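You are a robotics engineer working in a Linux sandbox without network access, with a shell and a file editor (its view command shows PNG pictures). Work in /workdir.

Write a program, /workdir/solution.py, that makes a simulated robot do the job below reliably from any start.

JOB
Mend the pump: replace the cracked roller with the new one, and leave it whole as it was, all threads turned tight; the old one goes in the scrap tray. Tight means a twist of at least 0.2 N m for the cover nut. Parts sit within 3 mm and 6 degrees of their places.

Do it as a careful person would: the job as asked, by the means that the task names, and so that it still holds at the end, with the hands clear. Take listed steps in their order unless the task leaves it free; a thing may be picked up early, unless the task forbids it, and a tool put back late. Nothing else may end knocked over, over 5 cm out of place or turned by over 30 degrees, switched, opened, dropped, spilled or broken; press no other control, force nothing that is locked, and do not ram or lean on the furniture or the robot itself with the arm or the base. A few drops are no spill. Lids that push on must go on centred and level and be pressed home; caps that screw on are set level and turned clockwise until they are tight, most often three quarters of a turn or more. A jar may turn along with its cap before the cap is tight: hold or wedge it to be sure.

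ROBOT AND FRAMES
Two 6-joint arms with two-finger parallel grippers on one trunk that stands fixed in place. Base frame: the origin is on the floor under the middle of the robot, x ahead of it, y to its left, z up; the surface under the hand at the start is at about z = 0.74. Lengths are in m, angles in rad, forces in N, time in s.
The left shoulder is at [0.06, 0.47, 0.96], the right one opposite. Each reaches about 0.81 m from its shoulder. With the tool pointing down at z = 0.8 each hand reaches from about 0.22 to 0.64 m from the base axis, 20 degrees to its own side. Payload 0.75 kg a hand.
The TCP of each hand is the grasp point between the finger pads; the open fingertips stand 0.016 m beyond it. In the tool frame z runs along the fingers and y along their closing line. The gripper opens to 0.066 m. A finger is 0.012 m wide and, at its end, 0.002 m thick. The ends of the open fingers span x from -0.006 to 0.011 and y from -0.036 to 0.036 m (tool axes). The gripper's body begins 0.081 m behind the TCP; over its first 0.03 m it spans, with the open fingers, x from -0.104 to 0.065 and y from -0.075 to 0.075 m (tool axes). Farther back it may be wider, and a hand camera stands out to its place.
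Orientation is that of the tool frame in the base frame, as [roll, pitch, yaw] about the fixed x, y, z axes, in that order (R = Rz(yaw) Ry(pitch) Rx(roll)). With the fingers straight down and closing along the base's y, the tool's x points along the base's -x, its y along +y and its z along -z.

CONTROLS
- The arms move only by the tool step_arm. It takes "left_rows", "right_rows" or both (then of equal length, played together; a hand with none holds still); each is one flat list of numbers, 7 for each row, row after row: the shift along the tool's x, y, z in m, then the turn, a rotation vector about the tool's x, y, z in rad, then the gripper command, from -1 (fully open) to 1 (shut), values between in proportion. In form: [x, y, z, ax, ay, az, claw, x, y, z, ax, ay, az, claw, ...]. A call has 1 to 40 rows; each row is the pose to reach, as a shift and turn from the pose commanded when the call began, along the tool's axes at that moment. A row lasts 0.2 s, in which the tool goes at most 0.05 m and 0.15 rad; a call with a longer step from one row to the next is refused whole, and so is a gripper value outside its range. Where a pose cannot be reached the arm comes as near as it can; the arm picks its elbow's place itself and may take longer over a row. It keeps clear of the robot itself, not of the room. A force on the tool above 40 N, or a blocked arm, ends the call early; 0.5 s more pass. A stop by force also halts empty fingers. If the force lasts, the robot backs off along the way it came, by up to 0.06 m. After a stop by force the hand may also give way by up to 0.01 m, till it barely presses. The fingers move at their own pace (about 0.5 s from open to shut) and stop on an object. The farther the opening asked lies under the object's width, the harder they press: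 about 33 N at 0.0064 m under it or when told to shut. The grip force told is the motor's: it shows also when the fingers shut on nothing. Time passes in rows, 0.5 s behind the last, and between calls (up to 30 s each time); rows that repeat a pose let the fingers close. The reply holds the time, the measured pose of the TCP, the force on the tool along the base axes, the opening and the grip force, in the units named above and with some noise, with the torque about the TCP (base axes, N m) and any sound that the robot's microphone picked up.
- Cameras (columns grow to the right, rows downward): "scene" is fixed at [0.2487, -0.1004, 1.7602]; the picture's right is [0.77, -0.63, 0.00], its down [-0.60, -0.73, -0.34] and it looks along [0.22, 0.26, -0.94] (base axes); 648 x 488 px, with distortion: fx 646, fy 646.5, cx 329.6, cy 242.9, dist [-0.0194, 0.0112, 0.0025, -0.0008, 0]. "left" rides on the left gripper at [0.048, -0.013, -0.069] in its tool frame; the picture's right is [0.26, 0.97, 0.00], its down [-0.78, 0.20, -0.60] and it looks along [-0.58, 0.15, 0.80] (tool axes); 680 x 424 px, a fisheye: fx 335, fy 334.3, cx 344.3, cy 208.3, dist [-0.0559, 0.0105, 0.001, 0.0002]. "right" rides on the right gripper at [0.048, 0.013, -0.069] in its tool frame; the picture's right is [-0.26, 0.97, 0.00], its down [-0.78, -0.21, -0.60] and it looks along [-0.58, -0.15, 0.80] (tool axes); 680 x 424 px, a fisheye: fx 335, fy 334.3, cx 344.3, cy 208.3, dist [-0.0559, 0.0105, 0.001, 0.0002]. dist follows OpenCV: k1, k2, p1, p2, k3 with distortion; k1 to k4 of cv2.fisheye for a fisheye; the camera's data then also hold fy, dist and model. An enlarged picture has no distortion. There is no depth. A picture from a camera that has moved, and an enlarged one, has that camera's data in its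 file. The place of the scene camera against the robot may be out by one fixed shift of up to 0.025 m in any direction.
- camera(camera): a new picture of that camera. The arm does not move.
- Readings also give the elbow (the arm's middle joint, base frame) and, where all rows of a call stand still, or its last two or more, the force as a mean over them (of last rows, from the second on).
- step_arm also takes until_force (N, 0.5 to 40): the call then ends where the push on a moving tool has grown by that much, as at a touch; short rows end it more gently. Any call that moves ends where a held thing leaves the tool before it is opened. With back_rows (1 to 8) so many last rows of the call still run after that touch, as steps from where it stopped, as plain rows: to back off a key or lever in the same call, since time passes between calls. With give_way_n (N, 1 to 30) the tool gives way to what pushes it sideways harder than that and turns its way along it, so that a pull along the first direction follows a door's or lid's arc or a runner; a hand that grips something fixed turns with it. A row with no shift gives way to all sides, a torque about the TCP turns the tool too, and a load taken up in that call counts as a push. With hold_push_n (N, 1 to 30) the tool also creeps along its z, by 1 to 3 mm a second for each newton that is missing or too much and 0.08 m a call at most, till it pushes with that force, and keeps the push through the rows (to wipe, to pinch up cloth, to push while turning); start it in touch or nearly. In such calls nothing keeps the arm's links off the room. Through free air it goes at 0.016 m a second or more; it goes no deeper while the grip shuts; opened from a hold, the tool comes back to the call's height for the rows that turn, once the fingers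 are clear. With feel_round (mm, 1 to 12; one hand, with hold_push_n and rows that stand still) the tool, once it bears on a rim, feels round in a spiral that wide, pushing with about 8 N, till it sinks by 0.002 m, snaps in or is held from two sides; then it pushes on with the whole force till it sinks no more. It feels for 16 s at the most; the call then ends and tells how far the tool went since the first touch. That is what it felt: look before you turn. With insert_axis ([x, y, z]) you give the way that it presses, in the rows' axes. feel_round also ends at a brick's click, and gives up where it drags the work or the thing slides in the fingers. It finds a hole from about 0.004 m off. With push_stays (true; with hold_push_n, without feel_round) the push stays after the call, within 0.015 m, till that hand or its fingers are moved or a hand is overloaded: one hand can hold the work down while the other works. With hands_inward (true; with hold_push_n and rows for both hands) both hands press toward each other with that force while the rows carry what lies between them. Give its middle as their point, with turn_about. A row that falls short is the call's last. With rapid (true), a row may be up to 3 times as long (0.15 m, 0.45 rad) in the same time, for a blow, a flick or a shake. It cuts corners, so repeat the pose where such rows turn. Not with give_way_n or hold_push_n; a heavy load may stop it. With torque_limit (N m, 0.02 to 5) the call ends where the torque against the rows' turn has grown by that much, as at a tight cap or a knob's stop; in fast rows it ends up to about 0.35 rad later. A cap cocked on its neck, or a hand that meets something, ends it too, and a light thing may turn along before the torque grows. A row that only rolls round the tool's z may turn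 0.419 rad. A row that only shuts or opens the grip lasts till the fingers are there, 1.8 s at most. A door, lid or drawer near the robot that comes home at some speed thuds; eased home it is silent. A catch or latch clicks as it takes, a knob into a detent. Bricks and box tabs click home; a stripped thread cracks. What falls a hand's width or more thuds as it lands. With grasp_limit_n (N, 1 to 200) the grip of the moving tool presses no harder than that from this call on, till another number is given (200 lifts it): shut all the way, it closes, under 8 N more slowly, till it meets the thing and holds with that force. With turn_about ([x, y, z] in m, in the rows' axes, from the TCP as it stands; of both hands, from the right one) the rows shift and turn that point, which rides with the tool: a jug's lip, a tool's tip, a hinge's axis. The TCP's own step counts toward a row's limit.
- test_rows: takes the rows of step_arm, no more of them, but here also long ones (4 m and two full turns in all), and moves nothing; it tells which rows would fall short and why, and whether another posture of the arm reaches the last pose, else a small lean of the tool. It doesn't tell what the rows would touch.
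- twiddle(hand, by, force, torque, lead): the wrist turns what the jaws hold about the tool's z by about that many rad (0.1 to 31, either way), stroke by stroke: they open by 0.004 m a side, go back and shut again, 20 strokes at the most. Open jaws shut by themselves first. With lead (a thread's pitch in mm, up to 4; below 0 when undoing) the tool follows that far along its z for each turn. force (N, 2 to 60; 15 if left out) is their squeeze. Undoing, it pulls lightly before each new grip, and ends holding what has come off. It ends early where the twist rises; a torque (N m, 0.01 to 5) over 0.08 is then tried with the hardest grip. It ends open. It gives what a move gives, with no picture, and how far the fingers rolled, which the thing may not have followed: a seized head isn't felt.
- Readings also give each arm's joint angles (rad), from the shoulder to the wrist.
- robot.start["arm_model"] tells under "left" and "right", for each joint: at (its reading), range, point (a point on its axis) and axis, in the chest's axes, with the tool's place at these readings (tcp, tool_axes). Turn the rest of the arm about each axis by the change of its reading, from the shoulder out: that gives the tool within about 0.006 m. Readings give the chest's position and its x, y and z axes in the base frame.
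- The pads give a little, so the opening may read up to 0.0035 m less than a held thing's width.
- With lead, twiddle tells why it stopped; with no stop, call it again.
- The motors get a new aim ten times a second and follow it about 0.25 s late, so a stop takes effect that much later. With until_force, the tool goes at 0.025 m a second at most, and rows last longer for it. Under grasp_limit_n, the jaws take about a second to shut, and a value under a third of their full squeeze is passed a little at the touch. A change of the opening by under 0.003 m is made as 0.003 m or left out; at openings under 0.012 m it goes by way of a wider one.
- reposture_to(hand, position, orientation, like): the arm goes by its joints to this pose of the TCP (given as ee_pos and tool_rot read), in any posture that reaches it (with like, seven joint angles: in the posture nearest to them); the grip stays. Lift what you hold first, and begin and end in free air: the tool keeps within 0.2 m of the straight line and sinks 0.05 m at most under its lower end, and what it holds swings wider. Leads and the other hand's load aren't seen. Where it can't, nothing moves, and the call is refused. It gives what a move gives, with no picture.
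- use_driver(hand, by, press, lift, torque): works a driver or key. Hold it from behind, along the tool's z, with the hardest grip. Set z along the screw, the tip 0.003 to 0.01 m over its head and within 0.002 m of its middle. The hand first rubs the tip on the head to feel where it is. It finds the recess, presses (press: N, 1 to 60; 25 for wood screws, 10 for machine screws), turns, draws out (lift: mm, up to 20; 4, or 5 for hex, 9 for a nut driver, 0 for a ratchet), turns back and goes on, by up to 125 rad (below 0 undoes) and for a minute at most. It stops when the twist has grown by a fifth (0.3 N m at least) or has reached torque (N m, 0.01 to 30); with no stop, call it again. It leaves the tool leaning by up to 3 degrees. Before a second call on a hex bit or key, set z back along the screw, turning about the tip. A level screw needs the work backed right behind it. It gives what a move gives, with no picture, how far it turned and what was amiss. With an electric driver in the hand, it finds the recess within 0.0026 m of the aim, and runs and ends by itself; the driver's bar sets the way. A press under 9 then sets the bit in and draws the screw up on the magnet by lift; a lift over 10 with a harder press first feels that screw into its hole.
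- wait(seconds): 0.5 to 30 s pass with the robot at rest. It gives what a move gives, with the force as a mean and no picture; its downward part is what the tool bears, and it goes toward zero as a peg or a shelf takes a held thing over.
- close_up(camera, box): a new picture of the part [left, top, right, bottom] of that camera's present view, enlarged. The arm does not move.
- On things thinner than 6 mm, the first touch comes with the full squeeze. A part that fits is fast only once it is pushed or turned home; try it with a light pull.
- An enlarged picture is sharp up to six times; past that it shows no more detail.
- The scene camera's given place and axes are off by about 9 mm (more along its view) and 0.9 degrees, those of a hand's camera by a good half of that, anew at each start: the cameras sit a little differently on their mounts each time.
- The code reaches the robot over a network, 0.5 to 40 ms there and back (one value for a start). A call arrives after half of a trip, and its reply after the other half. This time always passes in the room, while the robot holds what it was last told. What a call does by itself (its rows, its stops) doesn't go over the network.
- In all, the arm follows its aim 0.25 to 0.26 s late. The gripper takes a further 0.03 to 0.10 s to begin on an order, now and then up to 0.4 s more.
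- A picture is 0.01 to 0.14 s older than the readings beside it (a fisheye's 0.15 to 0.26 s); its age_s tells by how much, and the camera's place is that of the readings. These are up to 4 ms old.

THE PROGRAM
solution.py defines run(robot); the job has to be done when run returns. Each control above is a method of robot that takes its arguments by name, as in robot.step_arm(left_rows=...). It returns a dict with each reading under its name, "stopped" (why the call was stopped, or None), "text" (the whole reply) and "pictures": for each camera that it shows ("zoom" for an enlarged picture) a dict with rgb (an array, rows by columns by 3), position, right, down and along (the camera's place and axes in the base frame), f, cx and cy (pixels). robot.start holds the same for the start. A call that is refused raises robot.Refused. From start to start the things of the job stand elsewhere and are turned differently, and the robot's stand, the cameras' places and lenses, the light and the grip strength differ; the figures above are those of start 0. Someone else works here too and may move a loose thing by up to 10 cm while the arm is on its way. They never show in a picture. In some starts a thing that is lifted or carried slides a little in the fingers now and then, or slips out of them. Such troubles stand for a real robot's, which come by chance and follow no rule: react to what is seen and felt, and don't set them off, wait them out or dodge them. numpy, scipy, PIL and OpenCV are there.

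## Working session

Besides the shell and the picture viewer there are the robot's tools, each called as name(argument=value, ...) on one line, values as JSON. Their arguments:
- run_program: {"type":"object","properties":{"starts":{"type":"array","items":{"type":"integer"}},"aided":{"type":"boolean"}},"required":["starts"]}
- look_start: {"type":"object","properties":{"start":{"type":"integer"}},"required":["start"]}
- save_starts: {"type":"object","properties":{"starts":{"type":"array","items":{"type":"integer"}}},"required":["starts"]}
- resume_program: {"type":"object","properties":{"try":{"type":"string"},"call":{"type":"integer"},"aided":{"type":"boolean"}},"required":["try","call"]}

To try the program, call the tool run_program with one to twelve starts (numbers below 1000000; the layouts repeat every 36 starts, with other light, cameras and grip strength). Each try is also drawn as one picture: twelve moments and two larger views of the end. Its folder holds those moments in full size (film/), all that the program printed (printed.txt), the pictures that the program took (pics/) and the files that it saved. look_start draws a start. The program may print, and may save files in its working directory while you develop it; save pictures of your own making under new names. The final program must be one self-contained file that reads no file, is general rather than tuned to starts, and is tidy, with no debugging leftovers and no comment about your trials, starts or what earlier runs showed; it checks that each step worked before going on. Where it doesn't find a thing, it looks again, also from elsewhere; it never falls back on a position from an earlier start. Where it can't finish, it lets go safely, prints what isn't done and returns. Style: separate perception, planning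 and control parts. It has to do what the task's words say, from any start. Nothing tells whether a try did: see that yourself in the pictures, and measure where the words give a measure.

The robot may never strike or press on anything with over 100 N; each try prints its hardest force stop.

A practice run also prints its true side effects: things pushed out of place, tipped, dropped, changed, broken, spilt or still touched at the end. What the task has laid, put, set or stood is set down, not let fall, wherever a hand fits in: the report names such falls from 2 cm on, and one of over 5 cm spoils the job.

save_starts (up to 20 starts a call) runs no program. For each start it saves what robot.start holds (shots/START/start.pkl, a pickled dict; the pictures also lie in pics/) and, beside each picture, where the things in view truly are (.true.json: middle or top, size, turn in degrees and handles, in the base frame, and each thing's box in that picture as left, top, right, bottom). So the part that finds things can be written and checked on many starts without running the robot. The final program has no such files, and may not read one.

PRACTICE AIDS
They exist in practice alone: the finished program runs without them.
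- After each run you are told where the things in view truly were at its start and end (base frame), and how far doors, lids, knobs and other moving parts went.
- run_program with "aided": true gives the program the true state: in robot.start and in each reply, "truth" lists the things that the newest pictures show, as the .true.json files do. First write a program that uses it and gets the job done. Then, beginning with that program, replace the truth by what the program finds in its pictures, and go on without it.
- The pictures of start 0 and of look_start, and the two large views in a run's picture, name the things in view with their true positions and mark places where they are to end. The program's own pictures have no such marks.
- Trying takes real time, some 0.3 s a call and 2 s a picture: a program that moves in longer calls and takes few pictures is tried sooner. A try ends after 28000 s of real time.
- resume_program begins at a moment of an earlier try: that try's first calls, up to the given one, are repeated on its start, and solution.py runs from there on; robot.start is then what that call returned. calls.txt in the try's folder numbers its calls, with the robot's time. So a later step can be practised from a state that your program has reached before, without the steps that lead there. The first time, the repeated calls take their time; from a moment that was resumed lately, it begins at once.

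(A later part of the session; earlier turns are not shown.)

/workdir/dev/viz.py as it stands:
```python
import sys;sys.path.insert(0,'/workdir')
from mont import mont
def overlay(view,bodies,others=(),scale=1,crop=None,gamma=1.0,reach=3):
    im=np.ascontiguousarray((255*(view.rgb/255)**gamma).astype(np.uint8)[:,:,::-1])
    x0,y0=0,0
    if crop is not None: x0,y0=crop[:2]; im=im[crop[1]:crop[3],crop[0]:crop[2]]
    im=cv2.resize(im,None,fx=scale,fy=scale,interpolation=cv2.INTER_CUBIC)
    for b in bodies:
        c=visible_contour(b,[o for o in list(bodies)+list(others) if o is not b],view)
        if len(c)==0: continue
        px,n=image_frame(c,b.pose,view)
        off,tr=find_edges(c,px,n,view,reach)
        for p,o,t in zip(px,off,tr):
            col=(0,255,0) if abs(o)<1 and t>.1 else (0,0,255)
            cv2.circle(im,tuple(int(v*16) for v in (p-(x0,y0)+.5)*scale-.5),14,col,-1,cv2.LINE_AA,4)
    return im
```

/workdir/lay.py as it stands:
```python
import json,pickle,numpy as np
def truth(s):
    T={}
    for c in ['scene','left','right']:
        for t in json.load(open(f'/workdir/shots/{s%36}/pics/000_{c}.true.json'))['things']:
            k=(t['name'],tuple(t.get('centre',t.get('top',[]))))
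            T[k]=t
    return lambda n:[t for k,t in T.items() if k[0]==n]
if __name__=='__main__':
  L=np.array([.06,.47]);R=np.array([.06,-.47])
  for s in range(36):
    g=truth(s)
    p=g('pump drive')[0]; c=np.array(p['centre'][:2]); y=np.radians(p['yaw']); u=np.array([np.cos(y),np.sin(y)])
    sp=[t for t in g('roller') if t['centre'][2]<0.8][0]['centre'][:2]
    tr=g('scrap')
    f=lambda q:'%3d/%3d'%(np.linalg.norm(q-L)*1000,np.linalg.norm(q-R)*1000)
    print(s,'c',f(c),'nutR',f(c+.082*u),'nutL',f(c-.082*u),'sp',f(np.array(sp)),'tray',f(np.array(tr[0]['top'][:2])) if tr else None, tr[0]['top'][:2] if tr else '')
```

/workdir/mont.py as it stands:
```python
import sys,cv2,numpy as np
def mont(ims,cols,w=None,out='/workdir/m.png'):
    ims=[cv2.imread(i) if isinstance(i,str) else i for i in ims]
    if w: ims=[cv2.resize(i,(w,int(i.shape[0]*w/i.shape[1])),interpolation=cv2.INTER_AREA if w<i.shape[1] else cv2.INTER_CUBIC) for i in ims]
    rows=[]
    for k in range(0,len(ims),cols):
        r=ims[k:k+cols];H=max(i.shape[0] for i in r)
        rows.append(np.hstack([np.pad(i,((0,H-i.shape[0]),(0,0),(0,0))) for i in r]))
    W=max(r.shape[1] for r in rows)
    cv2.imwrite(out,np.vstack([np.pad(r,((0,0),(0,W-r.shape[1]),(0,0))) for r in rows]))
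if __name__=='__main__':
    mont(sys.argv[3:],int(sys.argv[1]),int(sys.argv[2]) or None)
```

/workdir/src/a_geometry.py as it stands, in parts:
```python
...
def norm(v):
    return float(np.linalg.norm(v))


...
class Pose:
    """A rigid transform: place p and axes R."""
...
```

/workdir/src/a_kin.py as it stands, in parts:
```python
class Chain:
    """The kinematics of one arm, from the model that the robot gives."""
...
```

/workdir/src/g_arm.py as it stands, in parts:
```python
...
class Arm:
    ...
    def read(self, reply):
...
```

View /workdir/start0/pics/000_scene.png

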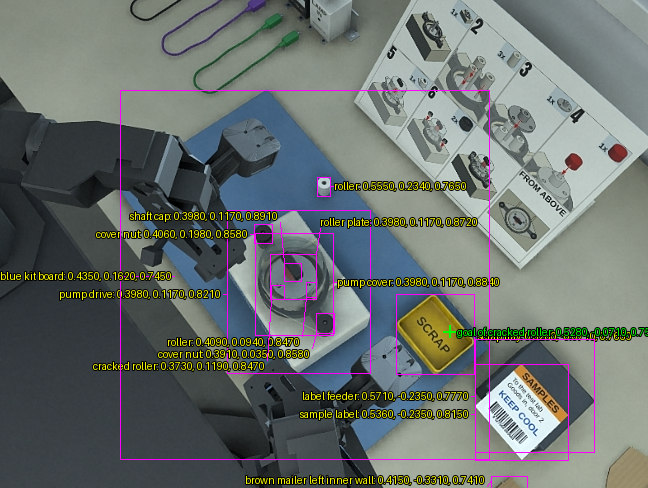

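View /workdir/start0/pics/000_left.png

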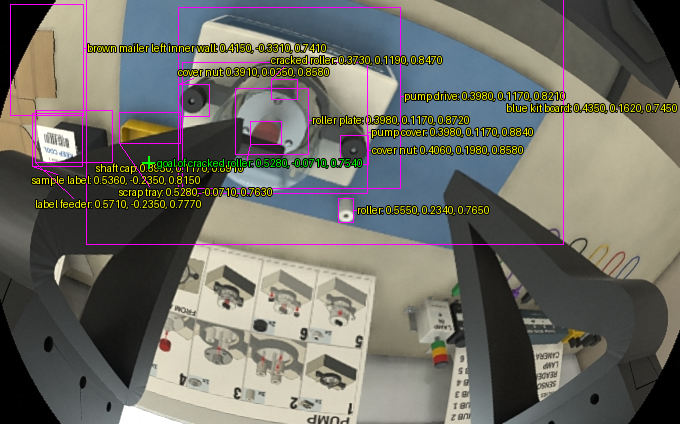

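```bash
cd /workdir; python3 - <<'E'
from lay import truth
import numpy as np
L=np.array([.06,.47]);R=np.array([.06,-.47])
for s in range(36):
    g=truth(s)
    p=g('pump drive')[0]; c=np.array(p['centre'][:2]); y=np.radians(p['yaw']); u=np.array([np.cos(y),np.sin(y)]);v=np.array([-u[1],u[0]])
    loc=lambda q:(np.array([(q-c)@u,(q-c)@v])*1000).round().astype(int)
    sp=np.array([t for t in g('roller') if t['centre'][2]<0.8][0]['centre'][:2])
    tr=g('scrap');b=g('blue')
    if not b: b=g('blue kit board')
    if not tr: tr=g('scrap tray')
    f=lambda q:'%3d/%3d'%(np.linalg.norm(q-L)*1000,np.linalg.norm(q-R)*1000)
    t=np.array(tr[0].get('top',tr[0].get('centre'))[:2]) if tr else None
    print(s,'c',c,'y',round(p['yaw']),'nutR',f(c+.082*u),'sp',loc(sp),f(sp),'tray',(loc(t),f(t),tr[0].get('yaw')) if tr else None,'board',loc(np.array(b[0]['centre'][:2])),b[0]['yaw'])
print([ (t['name']) for t in __import__('json').load(open('shots/0/pics/000_scene.true.json'))['things']])
print([t for t in __import__('json').load(open('shots/0/pics/000_scene.true.json'))['things'] if 'scrap' in t['name'] or 'goal' in t['name']])
E
ls runs; ls runs/00[0-5]*/pics | head -50
```

```text
0 c [0.398 0.117] y -95 nutR 546/603 sp [-130  146] 548/860 tray (array([176, 146]), '715/615', -92.0) board [-48  33] -92.0
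003_start2
004_start16
004_start31
004_start33
004_start6
005_start0
006_start0
006_start22
006_start4
007_start0
008_start0
009_start0
010_start0
011_start0
012_start0
013_start0
014_start0
015_start0
016_start0
017_start0
018_start0
019_start0
020_start0
021_start0
022_start0
runs/003_start2/pics:
000_left.json
000_left.png
000_right.json
000_right.png
000_scene.json
000_scene.png
001_zoom.json
001_zoom.png
002_zoom.json
002_zoom.png
003_zoom.json
003_zoom.png
004_zoom.json
004_zoom.png

runs/004_start16/pics:
000_left.json
000_left.png
000_right.json
000_right.png
000_scene.json
000_scene.png
001_zoom.json
001_zoom.png

runs/004_start31/pics:
000_left.json
000_left.png
000_right.json
000_right.png
000_scene.json
000_scene.png
001_zoom.json
001_zoom.png

runs/004_start33/pics:
000_left.json
000_left.png
000_right.json
000_right.png
000_scene.json
000_scene.png
001_zoom.json
001_zoom.png

runs/004_start6/pics:
000_left.json
000_left.png
000_right.jsonTraceback (most recent call last):
  File "<stdin>", line 14, in <module>
IndexError: list index out of range
```

```bash
cd /workdir; cat > dev/t12.py <<'E'
import sys;sys.path.insert(0,'/workdir')
from lay import truth
import numpy as np
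L=np.array([.06,.47]);R=np.array([.06,-.47])
for s in range(36):
    g=truth(s)
    p=g('pump drive')[0]; c=np.array(p['centre'][:2]); y=np.radians(p['yaw']); u=np.array([np.cos(y),np.sin(y)]);v=np.array([-u[1],u[0]])
    loc=lambda q:(np.array([(q-c)@u,(q-c)@v])*1000).round().astype(int)
    sp=np.array([t for t in g('roller') if t['centre'][2]<0.8][0]['centre'][:2])
    tr=g('scrap') or g('scrap tray');b=g('blue kit board')
    f=lambda q:'%3d/%3d'%(np.linalg.norm(q-L)*1000,np.linalg.norm(q-R)*1000)
    t=np.array(tr[0].get('top',tr[0].get('centre'))[:2]) if tr else None
    print(s,'c',c,'y',round(p['yaw']),'nR',f(c+.082*u),'sp',loc(sp),f(sp),'tray',*((loc(t),f(t),tr[0].get('yaw')) if tr else ()),'board',*((loc(np.array(b[0]['centre'][:2])),b[0]['yaw']) if b else ()))
import json
print([t for t in json.load(open('shots/0/pics/000_scene.true.json'))['things'] if 'scrap' in t['name'] or 'goal' in t['name']])
print(sorted({t['name'] for s in range(36) for t in json.load(open(f'shots/{s}/pics/000_scene.true.json'))['things']}))
E
python3 dev/t12.py
```

```text
0 c [0.398 0.117] y -95 nR 546/603 sp [-130  146] 548/860 tray [176 146] 715/615 -92.0 board [-48  33] -92.0
1 c [0.405 0.22 ] y -95 nR 473/695 sp [-143   31] 403/916 tray [236 101] 651/616 -101.0 board
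2 c [0.445 0.219] y -100 nR 497/712 sp [ -51 -164] 288/802 tray [232  86] 654/618 -87.0 board [ 29 -62] -87.0
3 c [0.412 0.244] y -85 nR 472/727 sp [-135  130] 476/980 tray [248  76] 647/652 -93.0 board [6 9] -93.0
4 c [0.37  0.197] y -99 nR 462/657 sp [-195  -64] 285/913 tray [197 175] 670/634 -92.0 board [-20  48] -92.0
5 c [0.37  0.146] y -83 nR 516/623 sp [-207  -39] 275/853 tray [199 123] 681/628 -80.0 board [-25  11] -80.0
6 c [0.35  0.122] y -95 nR 514/583 sp [-240   27] 355/895 tray [184 113] 665/555 -96.0 board [-48  19] -96.0
7 c [0.435 0.162] y -69 nR 558/687 sp [-169    6] 352/854 tray [210  15] 681/640 -91.0 board [-41   9] -91.0
8 c [0.423 0.076] y -64 nR 614/618 sp [-89 188] 544/862 tray [233  82] 782/655 -85.0 board [-18  72] -85.0
9 c [0.391 0.104] y -101 nR 546/585 sp [-279  -38] 357/922 tray [-17 164] 624/746 48.0 board [-54  33] -92.0
10 c [0.431 0.164] y -86 nR 540/668 sp [-143   98] 484/908 tray [205  50] 668/613 -93.0 board [-36 -23] -93.0
11 c [0.486 0.133] y -101 nR 585/664 sp [-163  -91] 401/862 tray [184  34] 674/593 159.0 board [ 36 -44] -95.0
12 c [0.384 0.051] y -74 nR 606/561 sp [-50 163] 569/771 tray [181 119] 742/618 -87.0 board [-66  74] -87.0
13 c [0.421 0.344] y -102 nR 401/810 sp [ -39 -146] 233/911 tray [271 -27] 474/620 36.0 board
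14 c [0.394 0.111] y -56 nR 571/638 sp [-126  143] 420/855 tray [241 -27] 726/576 -87.0 board [-7  7] -87.0
15 c [0.402 0.078] y -95 nR 580/574 sp [-131 -133] 333/724 tray [197  87] 723/535 24.0 board [ 80 -36] -90.0
16 c [0.433 0.153] y -86 nR 549/660 sp [ -39 -134] 372/694 tray [205  43] 673/601 -85.0 board [-22 -62] -85.0
17 c [0.433 0.292] y -89 nR 455/776 sp [183 -22] 505/678 tray [304  42] 638/622 -91.0 board
18 c [0.432 0.118] y -87 nR 574/630 sp [-20 127] 594/791 tray [241 110] 767/607 -95.0 board [-1 42] -95.0
19 c [0.364 0.185] y -85 nR 480/652 sp [109 193] 631/756 tray [175 140] 640/673 -180.0 board [16 71] -91.0
20 c [0.398 0.103] y -99 nR 553/589 sp [-140 -122] 318/768 tray [178  64] 667/537 -94.0 board [-43 -55] -94.0
21 c [0.467 0.194] y -103 nR 526/701 sp [  -3 -137] 365/749 tray [193 101] 671/647 -89.0 board [ -4 -53] -89.0
22 c [0.327 0.134] y -91 nR 495/585 sp [-191   33] 336/849 tray [ 32 178] 578/721 22.0 board [14 58] -93.0
23 c [0.426 0.2  ] y -101 nR 495/685 sp [  64 -144] 372/669 tray [220  22] 599/567 125.0 board [ 87 -52] -92.0
24 c [0.414 0.143] y -93 nR 538/635 sp [  0 100] 562/758 tray [186 116] 693/623 -92.0 board [-41  11] -92.0
25 c [0.362 0.18 ] y -86 nR 482/646 sp [-115  192] 512/917 tray [235 151] 695/633 -90.0 board [-1 67] -90.0
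26 c [0.358 0.18 ] y -98 nR 468/636 sp [-23 115] 502/777 tray [217 133] 658/577 -92.0 board
27 c [0.382 0.079] y -60 nR 587/600 sp [-210   50] 318/799 tray [245  19] 751/576 -88.0 board [-4 41] -88.0
28 c [0.503 0.145] y -46 nR 630/747 sp [-180  162] 441/960 tray [208 -59] 750/690 -88.0 board [-29  20] -88.0
29 c [0.411 0.033] y -114 nR 602/533 sp [ -81 -179] 364/686 tray [150 132] 750/516 -92.0 board [-27 -45] -92.0
30 c [0.511 0.286] y -76 nR 539/824 sp [  47 -151] 413/744 tray [233 -77] 609/669 -18.0 board
31 c [0.402 0.034] y -127 nR 580/527 sp [-117 -261] 275/782 tray [107 172] 750/521 -86.0 board [ -2 -54] -86.0
32 c [0.461 0.22 ] y -90 nR 520/728 sp [179 -71] 541/608 tray [258  -2] 645/588 13.0 board
33 c [0.384 0.177] y -91 nR 494/650 sp [-334   22] 354/1042 tray [-51 184] 564/861 -157.0 board
34 c [0.359 0.118] y -76 nR 536/600 sp [ 35 143] 567/738 tray [216 113] 705/614 -90.0 board [-32  72] -90.0
35 c [0.429 0.073] y -69 nR 618/613 sp [ 32 143] 636/763 tray [220  38] 761/597 -93.0 board [-31  39] -93.0
[{'name': 'scrap', 'top': [0.528, -0.071, 0.754], 'size': [0.094, 0.074], 'yaw': -92.0}, {'name': 'scrap tray', 'centre': [0.528, -0.071, 0.763], 'size': [0.1, 0.08, 0.026], 'yaw': -92.0, 'tilt': 0, 'foot_top_z': [0.75, 0.776], 'box': [396, 294, 474, 374]}]
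['blue kit board', 'brown mailer', 'brown mailer back wall', 'brown mailer front wall', 'brown mailer left back ear', 'brown mailer left inner wall', 'brown mailer left lid wing', 'brown mailer left outer wall', 'brown mailer left wall top', 'brown mailer right front ear', 'brown mailer right outer wall', 'cover nut', 'cracked roller', 'green lead', 'label feeder', 'pump cover', 'pump drive', 'roller', 'roller plate', 'sample label', 'scrap', 'scrap tray', 'shaft cap']
```

```bash
cd /workdir; python3 mont.py 3 1500 shots/{1,8,11,13,24,27,29,31,35}/pics/000_scene.png
```

```text
(no output)
```

View /workdir/m.png

```text
read_image /workdir/m.png failed: ret.returncode=1, ret.stderr=b'convert: the picture is 4500x3387 pixels; each side may be at most 4096\n'
```

```bash
cd /workdir; python3 mont.py 3 500 shots/{1,9,11,13,22,28,29,31,35}/pics/000_scene.png
```

```text
(no output)
```

View /workdir/m.png

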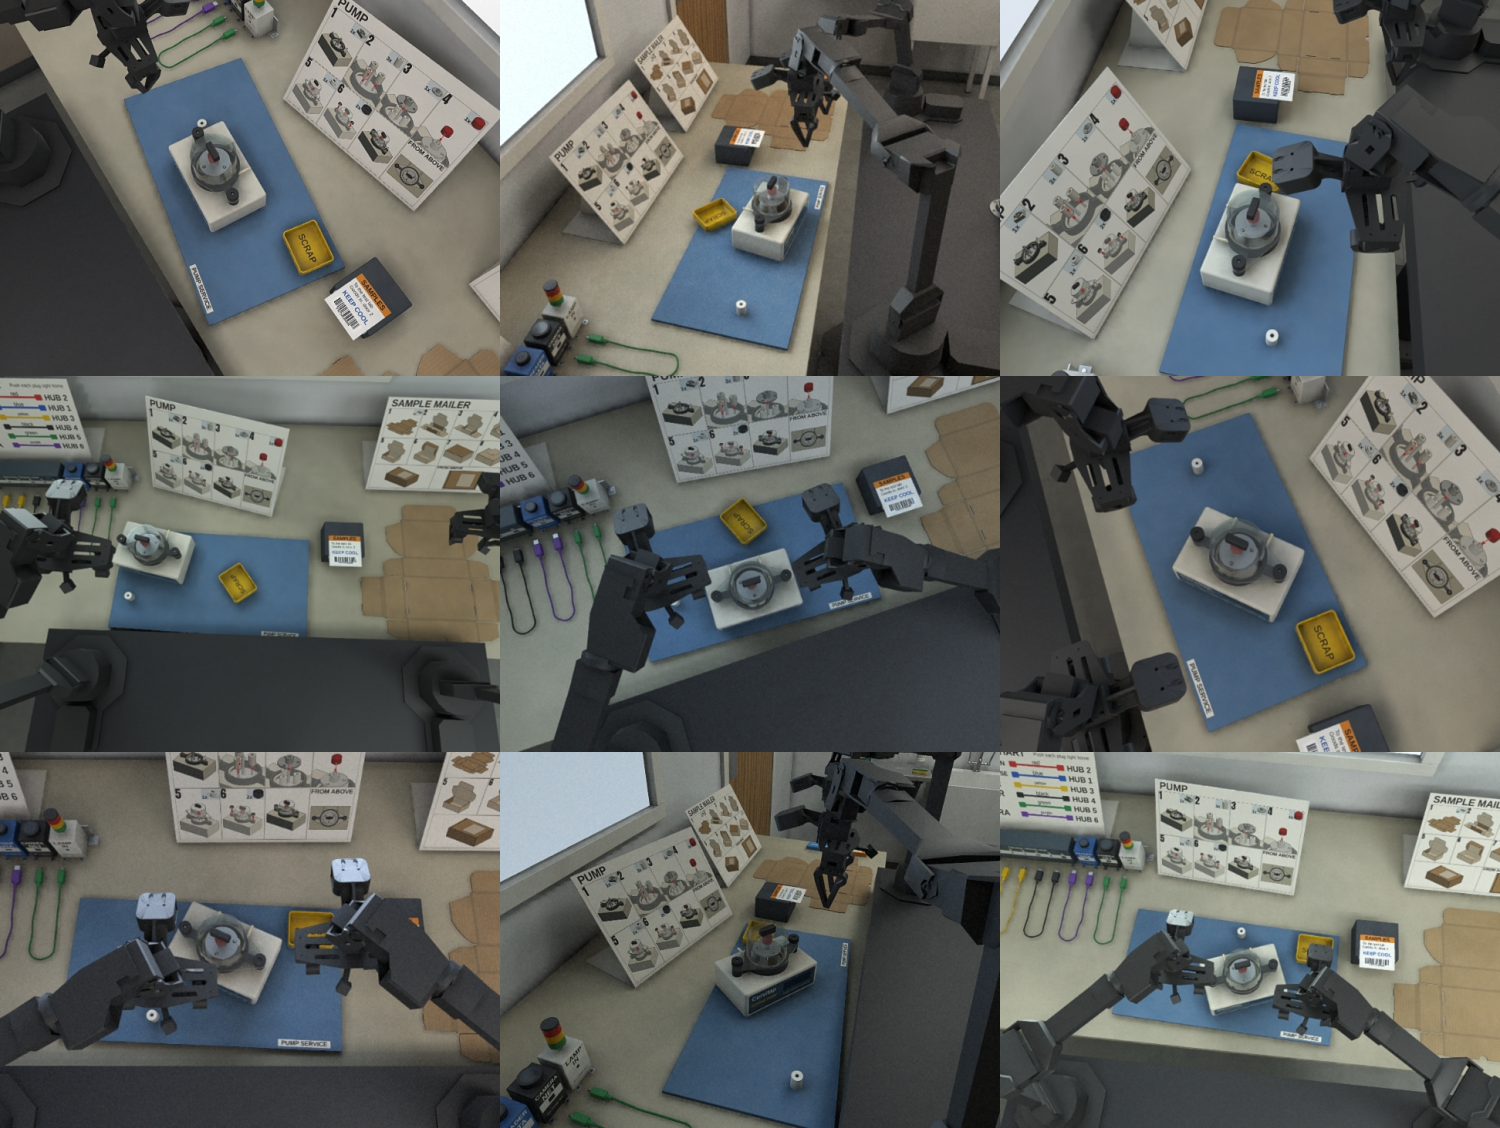

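```bash
cd /workdir; df -h . | tail -1; cat runs/*/calls.txt | grep -i -o "stop[^\"]\{0,90\}" | sort | uniq -c | sort -rn | head; grep -h -v "None {" runs/0{07,1?,20}*/log.txt | grep -i "F \[" | sed 's/.*\] \([^]]*\) {.*/\1/' | sort | uniq -c | sort -rn | head; tail -42 runs/020_start0/log.txt | cut -c1-260 | grep -v "^\[" ; python3 - <<'E'
exec(open('/workdir/dev/lib.py').read())
from lay import truth
st=pickle.load(open('/workdir/shots/0/start.pkl','rb'));c=Chain(st['arm_model']['left'],Pose([0,0,.96]));print(c.reach,c.wrist_length,c.shoulder,c.range)
print([k for k in st if 'chest' in k]);print({truth(s)('pump drive')[0]['foot_top_z'][0] for s in range(36)})
E
```

```text
/dev/vda        252G  1.9G   80G   3% /
      4 the jaws are shut, and hold nothing
      1 the force on the tool changed by as much as was asked; the commanded pose is now the measured one
      1 stopped in row 6 (left hand): the torque grew by the amount asked; the commanded pose is now the measured one
      1 stopped in row 25 (left hand): the held thing left the tool; the commanded pose is now the measured one
left_ft_torque: [-0.06, -0.08, -0.21]
left_gripper_width: 0.024
left_gripper_force: 33.5
left_joint angles: [0.641, 0.421, 0.0, 1.625, 0.037, 1.129, -1.374]
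left_elbow: [0.2018, 0.3638, 1.21]
right_ee_pos: [0.2967, -0.3518, 1.0804]
right_tool_rot: [3.126, -0.005, -3.136]
right_ft_force: [0.0, 0.0, -0.3]
right_ft_torque: [0.0, 0.02, 0.01]
right_gripper_width: 0.066
right_gripper_force: 0.2
right_joint angles: [0.45, -0.312, 0.0, 1.829, 0.017, 1.623, 0.445]
right_elbow: [0.0279, -0.485, 1.264]
left joints allow a turn about the tool's z of: [1.571, -4.363]
chest position: [-0.0, 0.0, 0.96]
chest axes: [[1.0, 0.0, 0.0], [0.0, 1.0, 0.0], [0.0, 0.0, 1.0]]
stopped in row 6 (left hand): the torque grew by the amount asked; the commanded pose is now the measured one
STATE seat t 503.1
t lead -1.6 t=504.3 p [-81.73  -0.33 121.91] tilt [ 0.06 -0.02] yaw -18.9 w 24.0 sq 32.9 F [-1.8  1.3  0. ] [-0.21 -0.21  0.05] None {}
t lead -3.1 t=505.4 p [-81.73  -0.33 121.91] tilt [ 0.06 -0.02] yaw -18.9 w 24.0 sq 32.8 F [-1.7 -0.3  0.5] [-0.22 -0.32  0.16] None {}
t lead -3.8 t=506.5 p [-81.73  -0.33 121.82] tilt [0.04 0.02] yaw -19.8 w 24.0 sq 33.0 F [-0.3  0.5  2.7] [0.24 0.24 0.21] None {}
t lead -3.8 t=507.6 p [-81.74  -0.33 121.81] tilt [ 0.08 -0.04] yaw -21.2 w 24.0 sq 32.7 F [-0.5  0.1  2.9] [0.18 0.22 0.27] None {}
t lead -3.8 t=508.8 p [-81.72  -0.33 121.82] tilt [0.06 0.05] yaw -22.8 w 24.0 sq 33.2 F [-0.1 -0.8  2.6] [0.16 0.13 0.3 ] None {}
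t lead -3.9 t=509.9 p [-81.73  -0.33 121.81] tilt [ 0.1  -0.01] yaw -24.2 w 24.0 sq 32.7 F [ 1.  -1.2  0.5] [0.21 0.24 0.3 ] None {}
t lead -3.9 t=511.0 p [-81.74  -0.33 121.8 ] tilt [ 0.08 -0.05] yaw -25.6 w 24.0 sq 33.0 F [ 0.  -0.1 -0.1] [-0.09 -0.01  0.3 ] None {}
t lead -4.1 t=512.1 p [-81.73  -0.33 121.81] tilt [0.13 0.01] yaw -26.9 w 23.8 sq 33.3 F [-0.4  0.4  0.6] [0.08 0.1  0.28] None {}
t lead -4.3 t=513.3 p [-81.74  -0.33 121.81] tilt [ 0.12 -0.03] yaw -28.2 w 23.8 sq 32.7 F [ 0.8 -1.   1.9] [0.13 0.25 0.35] None {}
t lead -4.2 t=514.4 p [-81.75  -0.33 121.8 ] tilt [ 0.17 -0.06] yaw -29.8 w 23.8 sq 33.0 F [ 1.2 -0.4  1.1] [0.01 0.09 0.34] None {}
t lead -4.4 t=515.5 p [-81.76  -0.33 121.79] tilt [ 0.2  -0.14] yaw -31.0 w 23.8 sq 33.2 F [ 2.  -0.7  1.5] [0.18 0.29 0.34] None {}
t lead -4.5 t=516.6 p [-81.76  -0.34 121.79] tilt [ 0.25 -0.09] yaw -32.4 w 23.8 sq 32.5 F [ 1.  -0.9  2. ] [0.23 0.3  0.36] None {}
0.6058184769427288 0.19972345881242892 [0.06 0.47 0.96] [[-3.05  3.05]
 [-1.82  1.22]
 [ 0.03  3.11]
 [-3.05  3.05]
 [-1.83  2.2 ]
 [-3.05  3.05]]
['chest position', 'chest axes']
{0.75}
```

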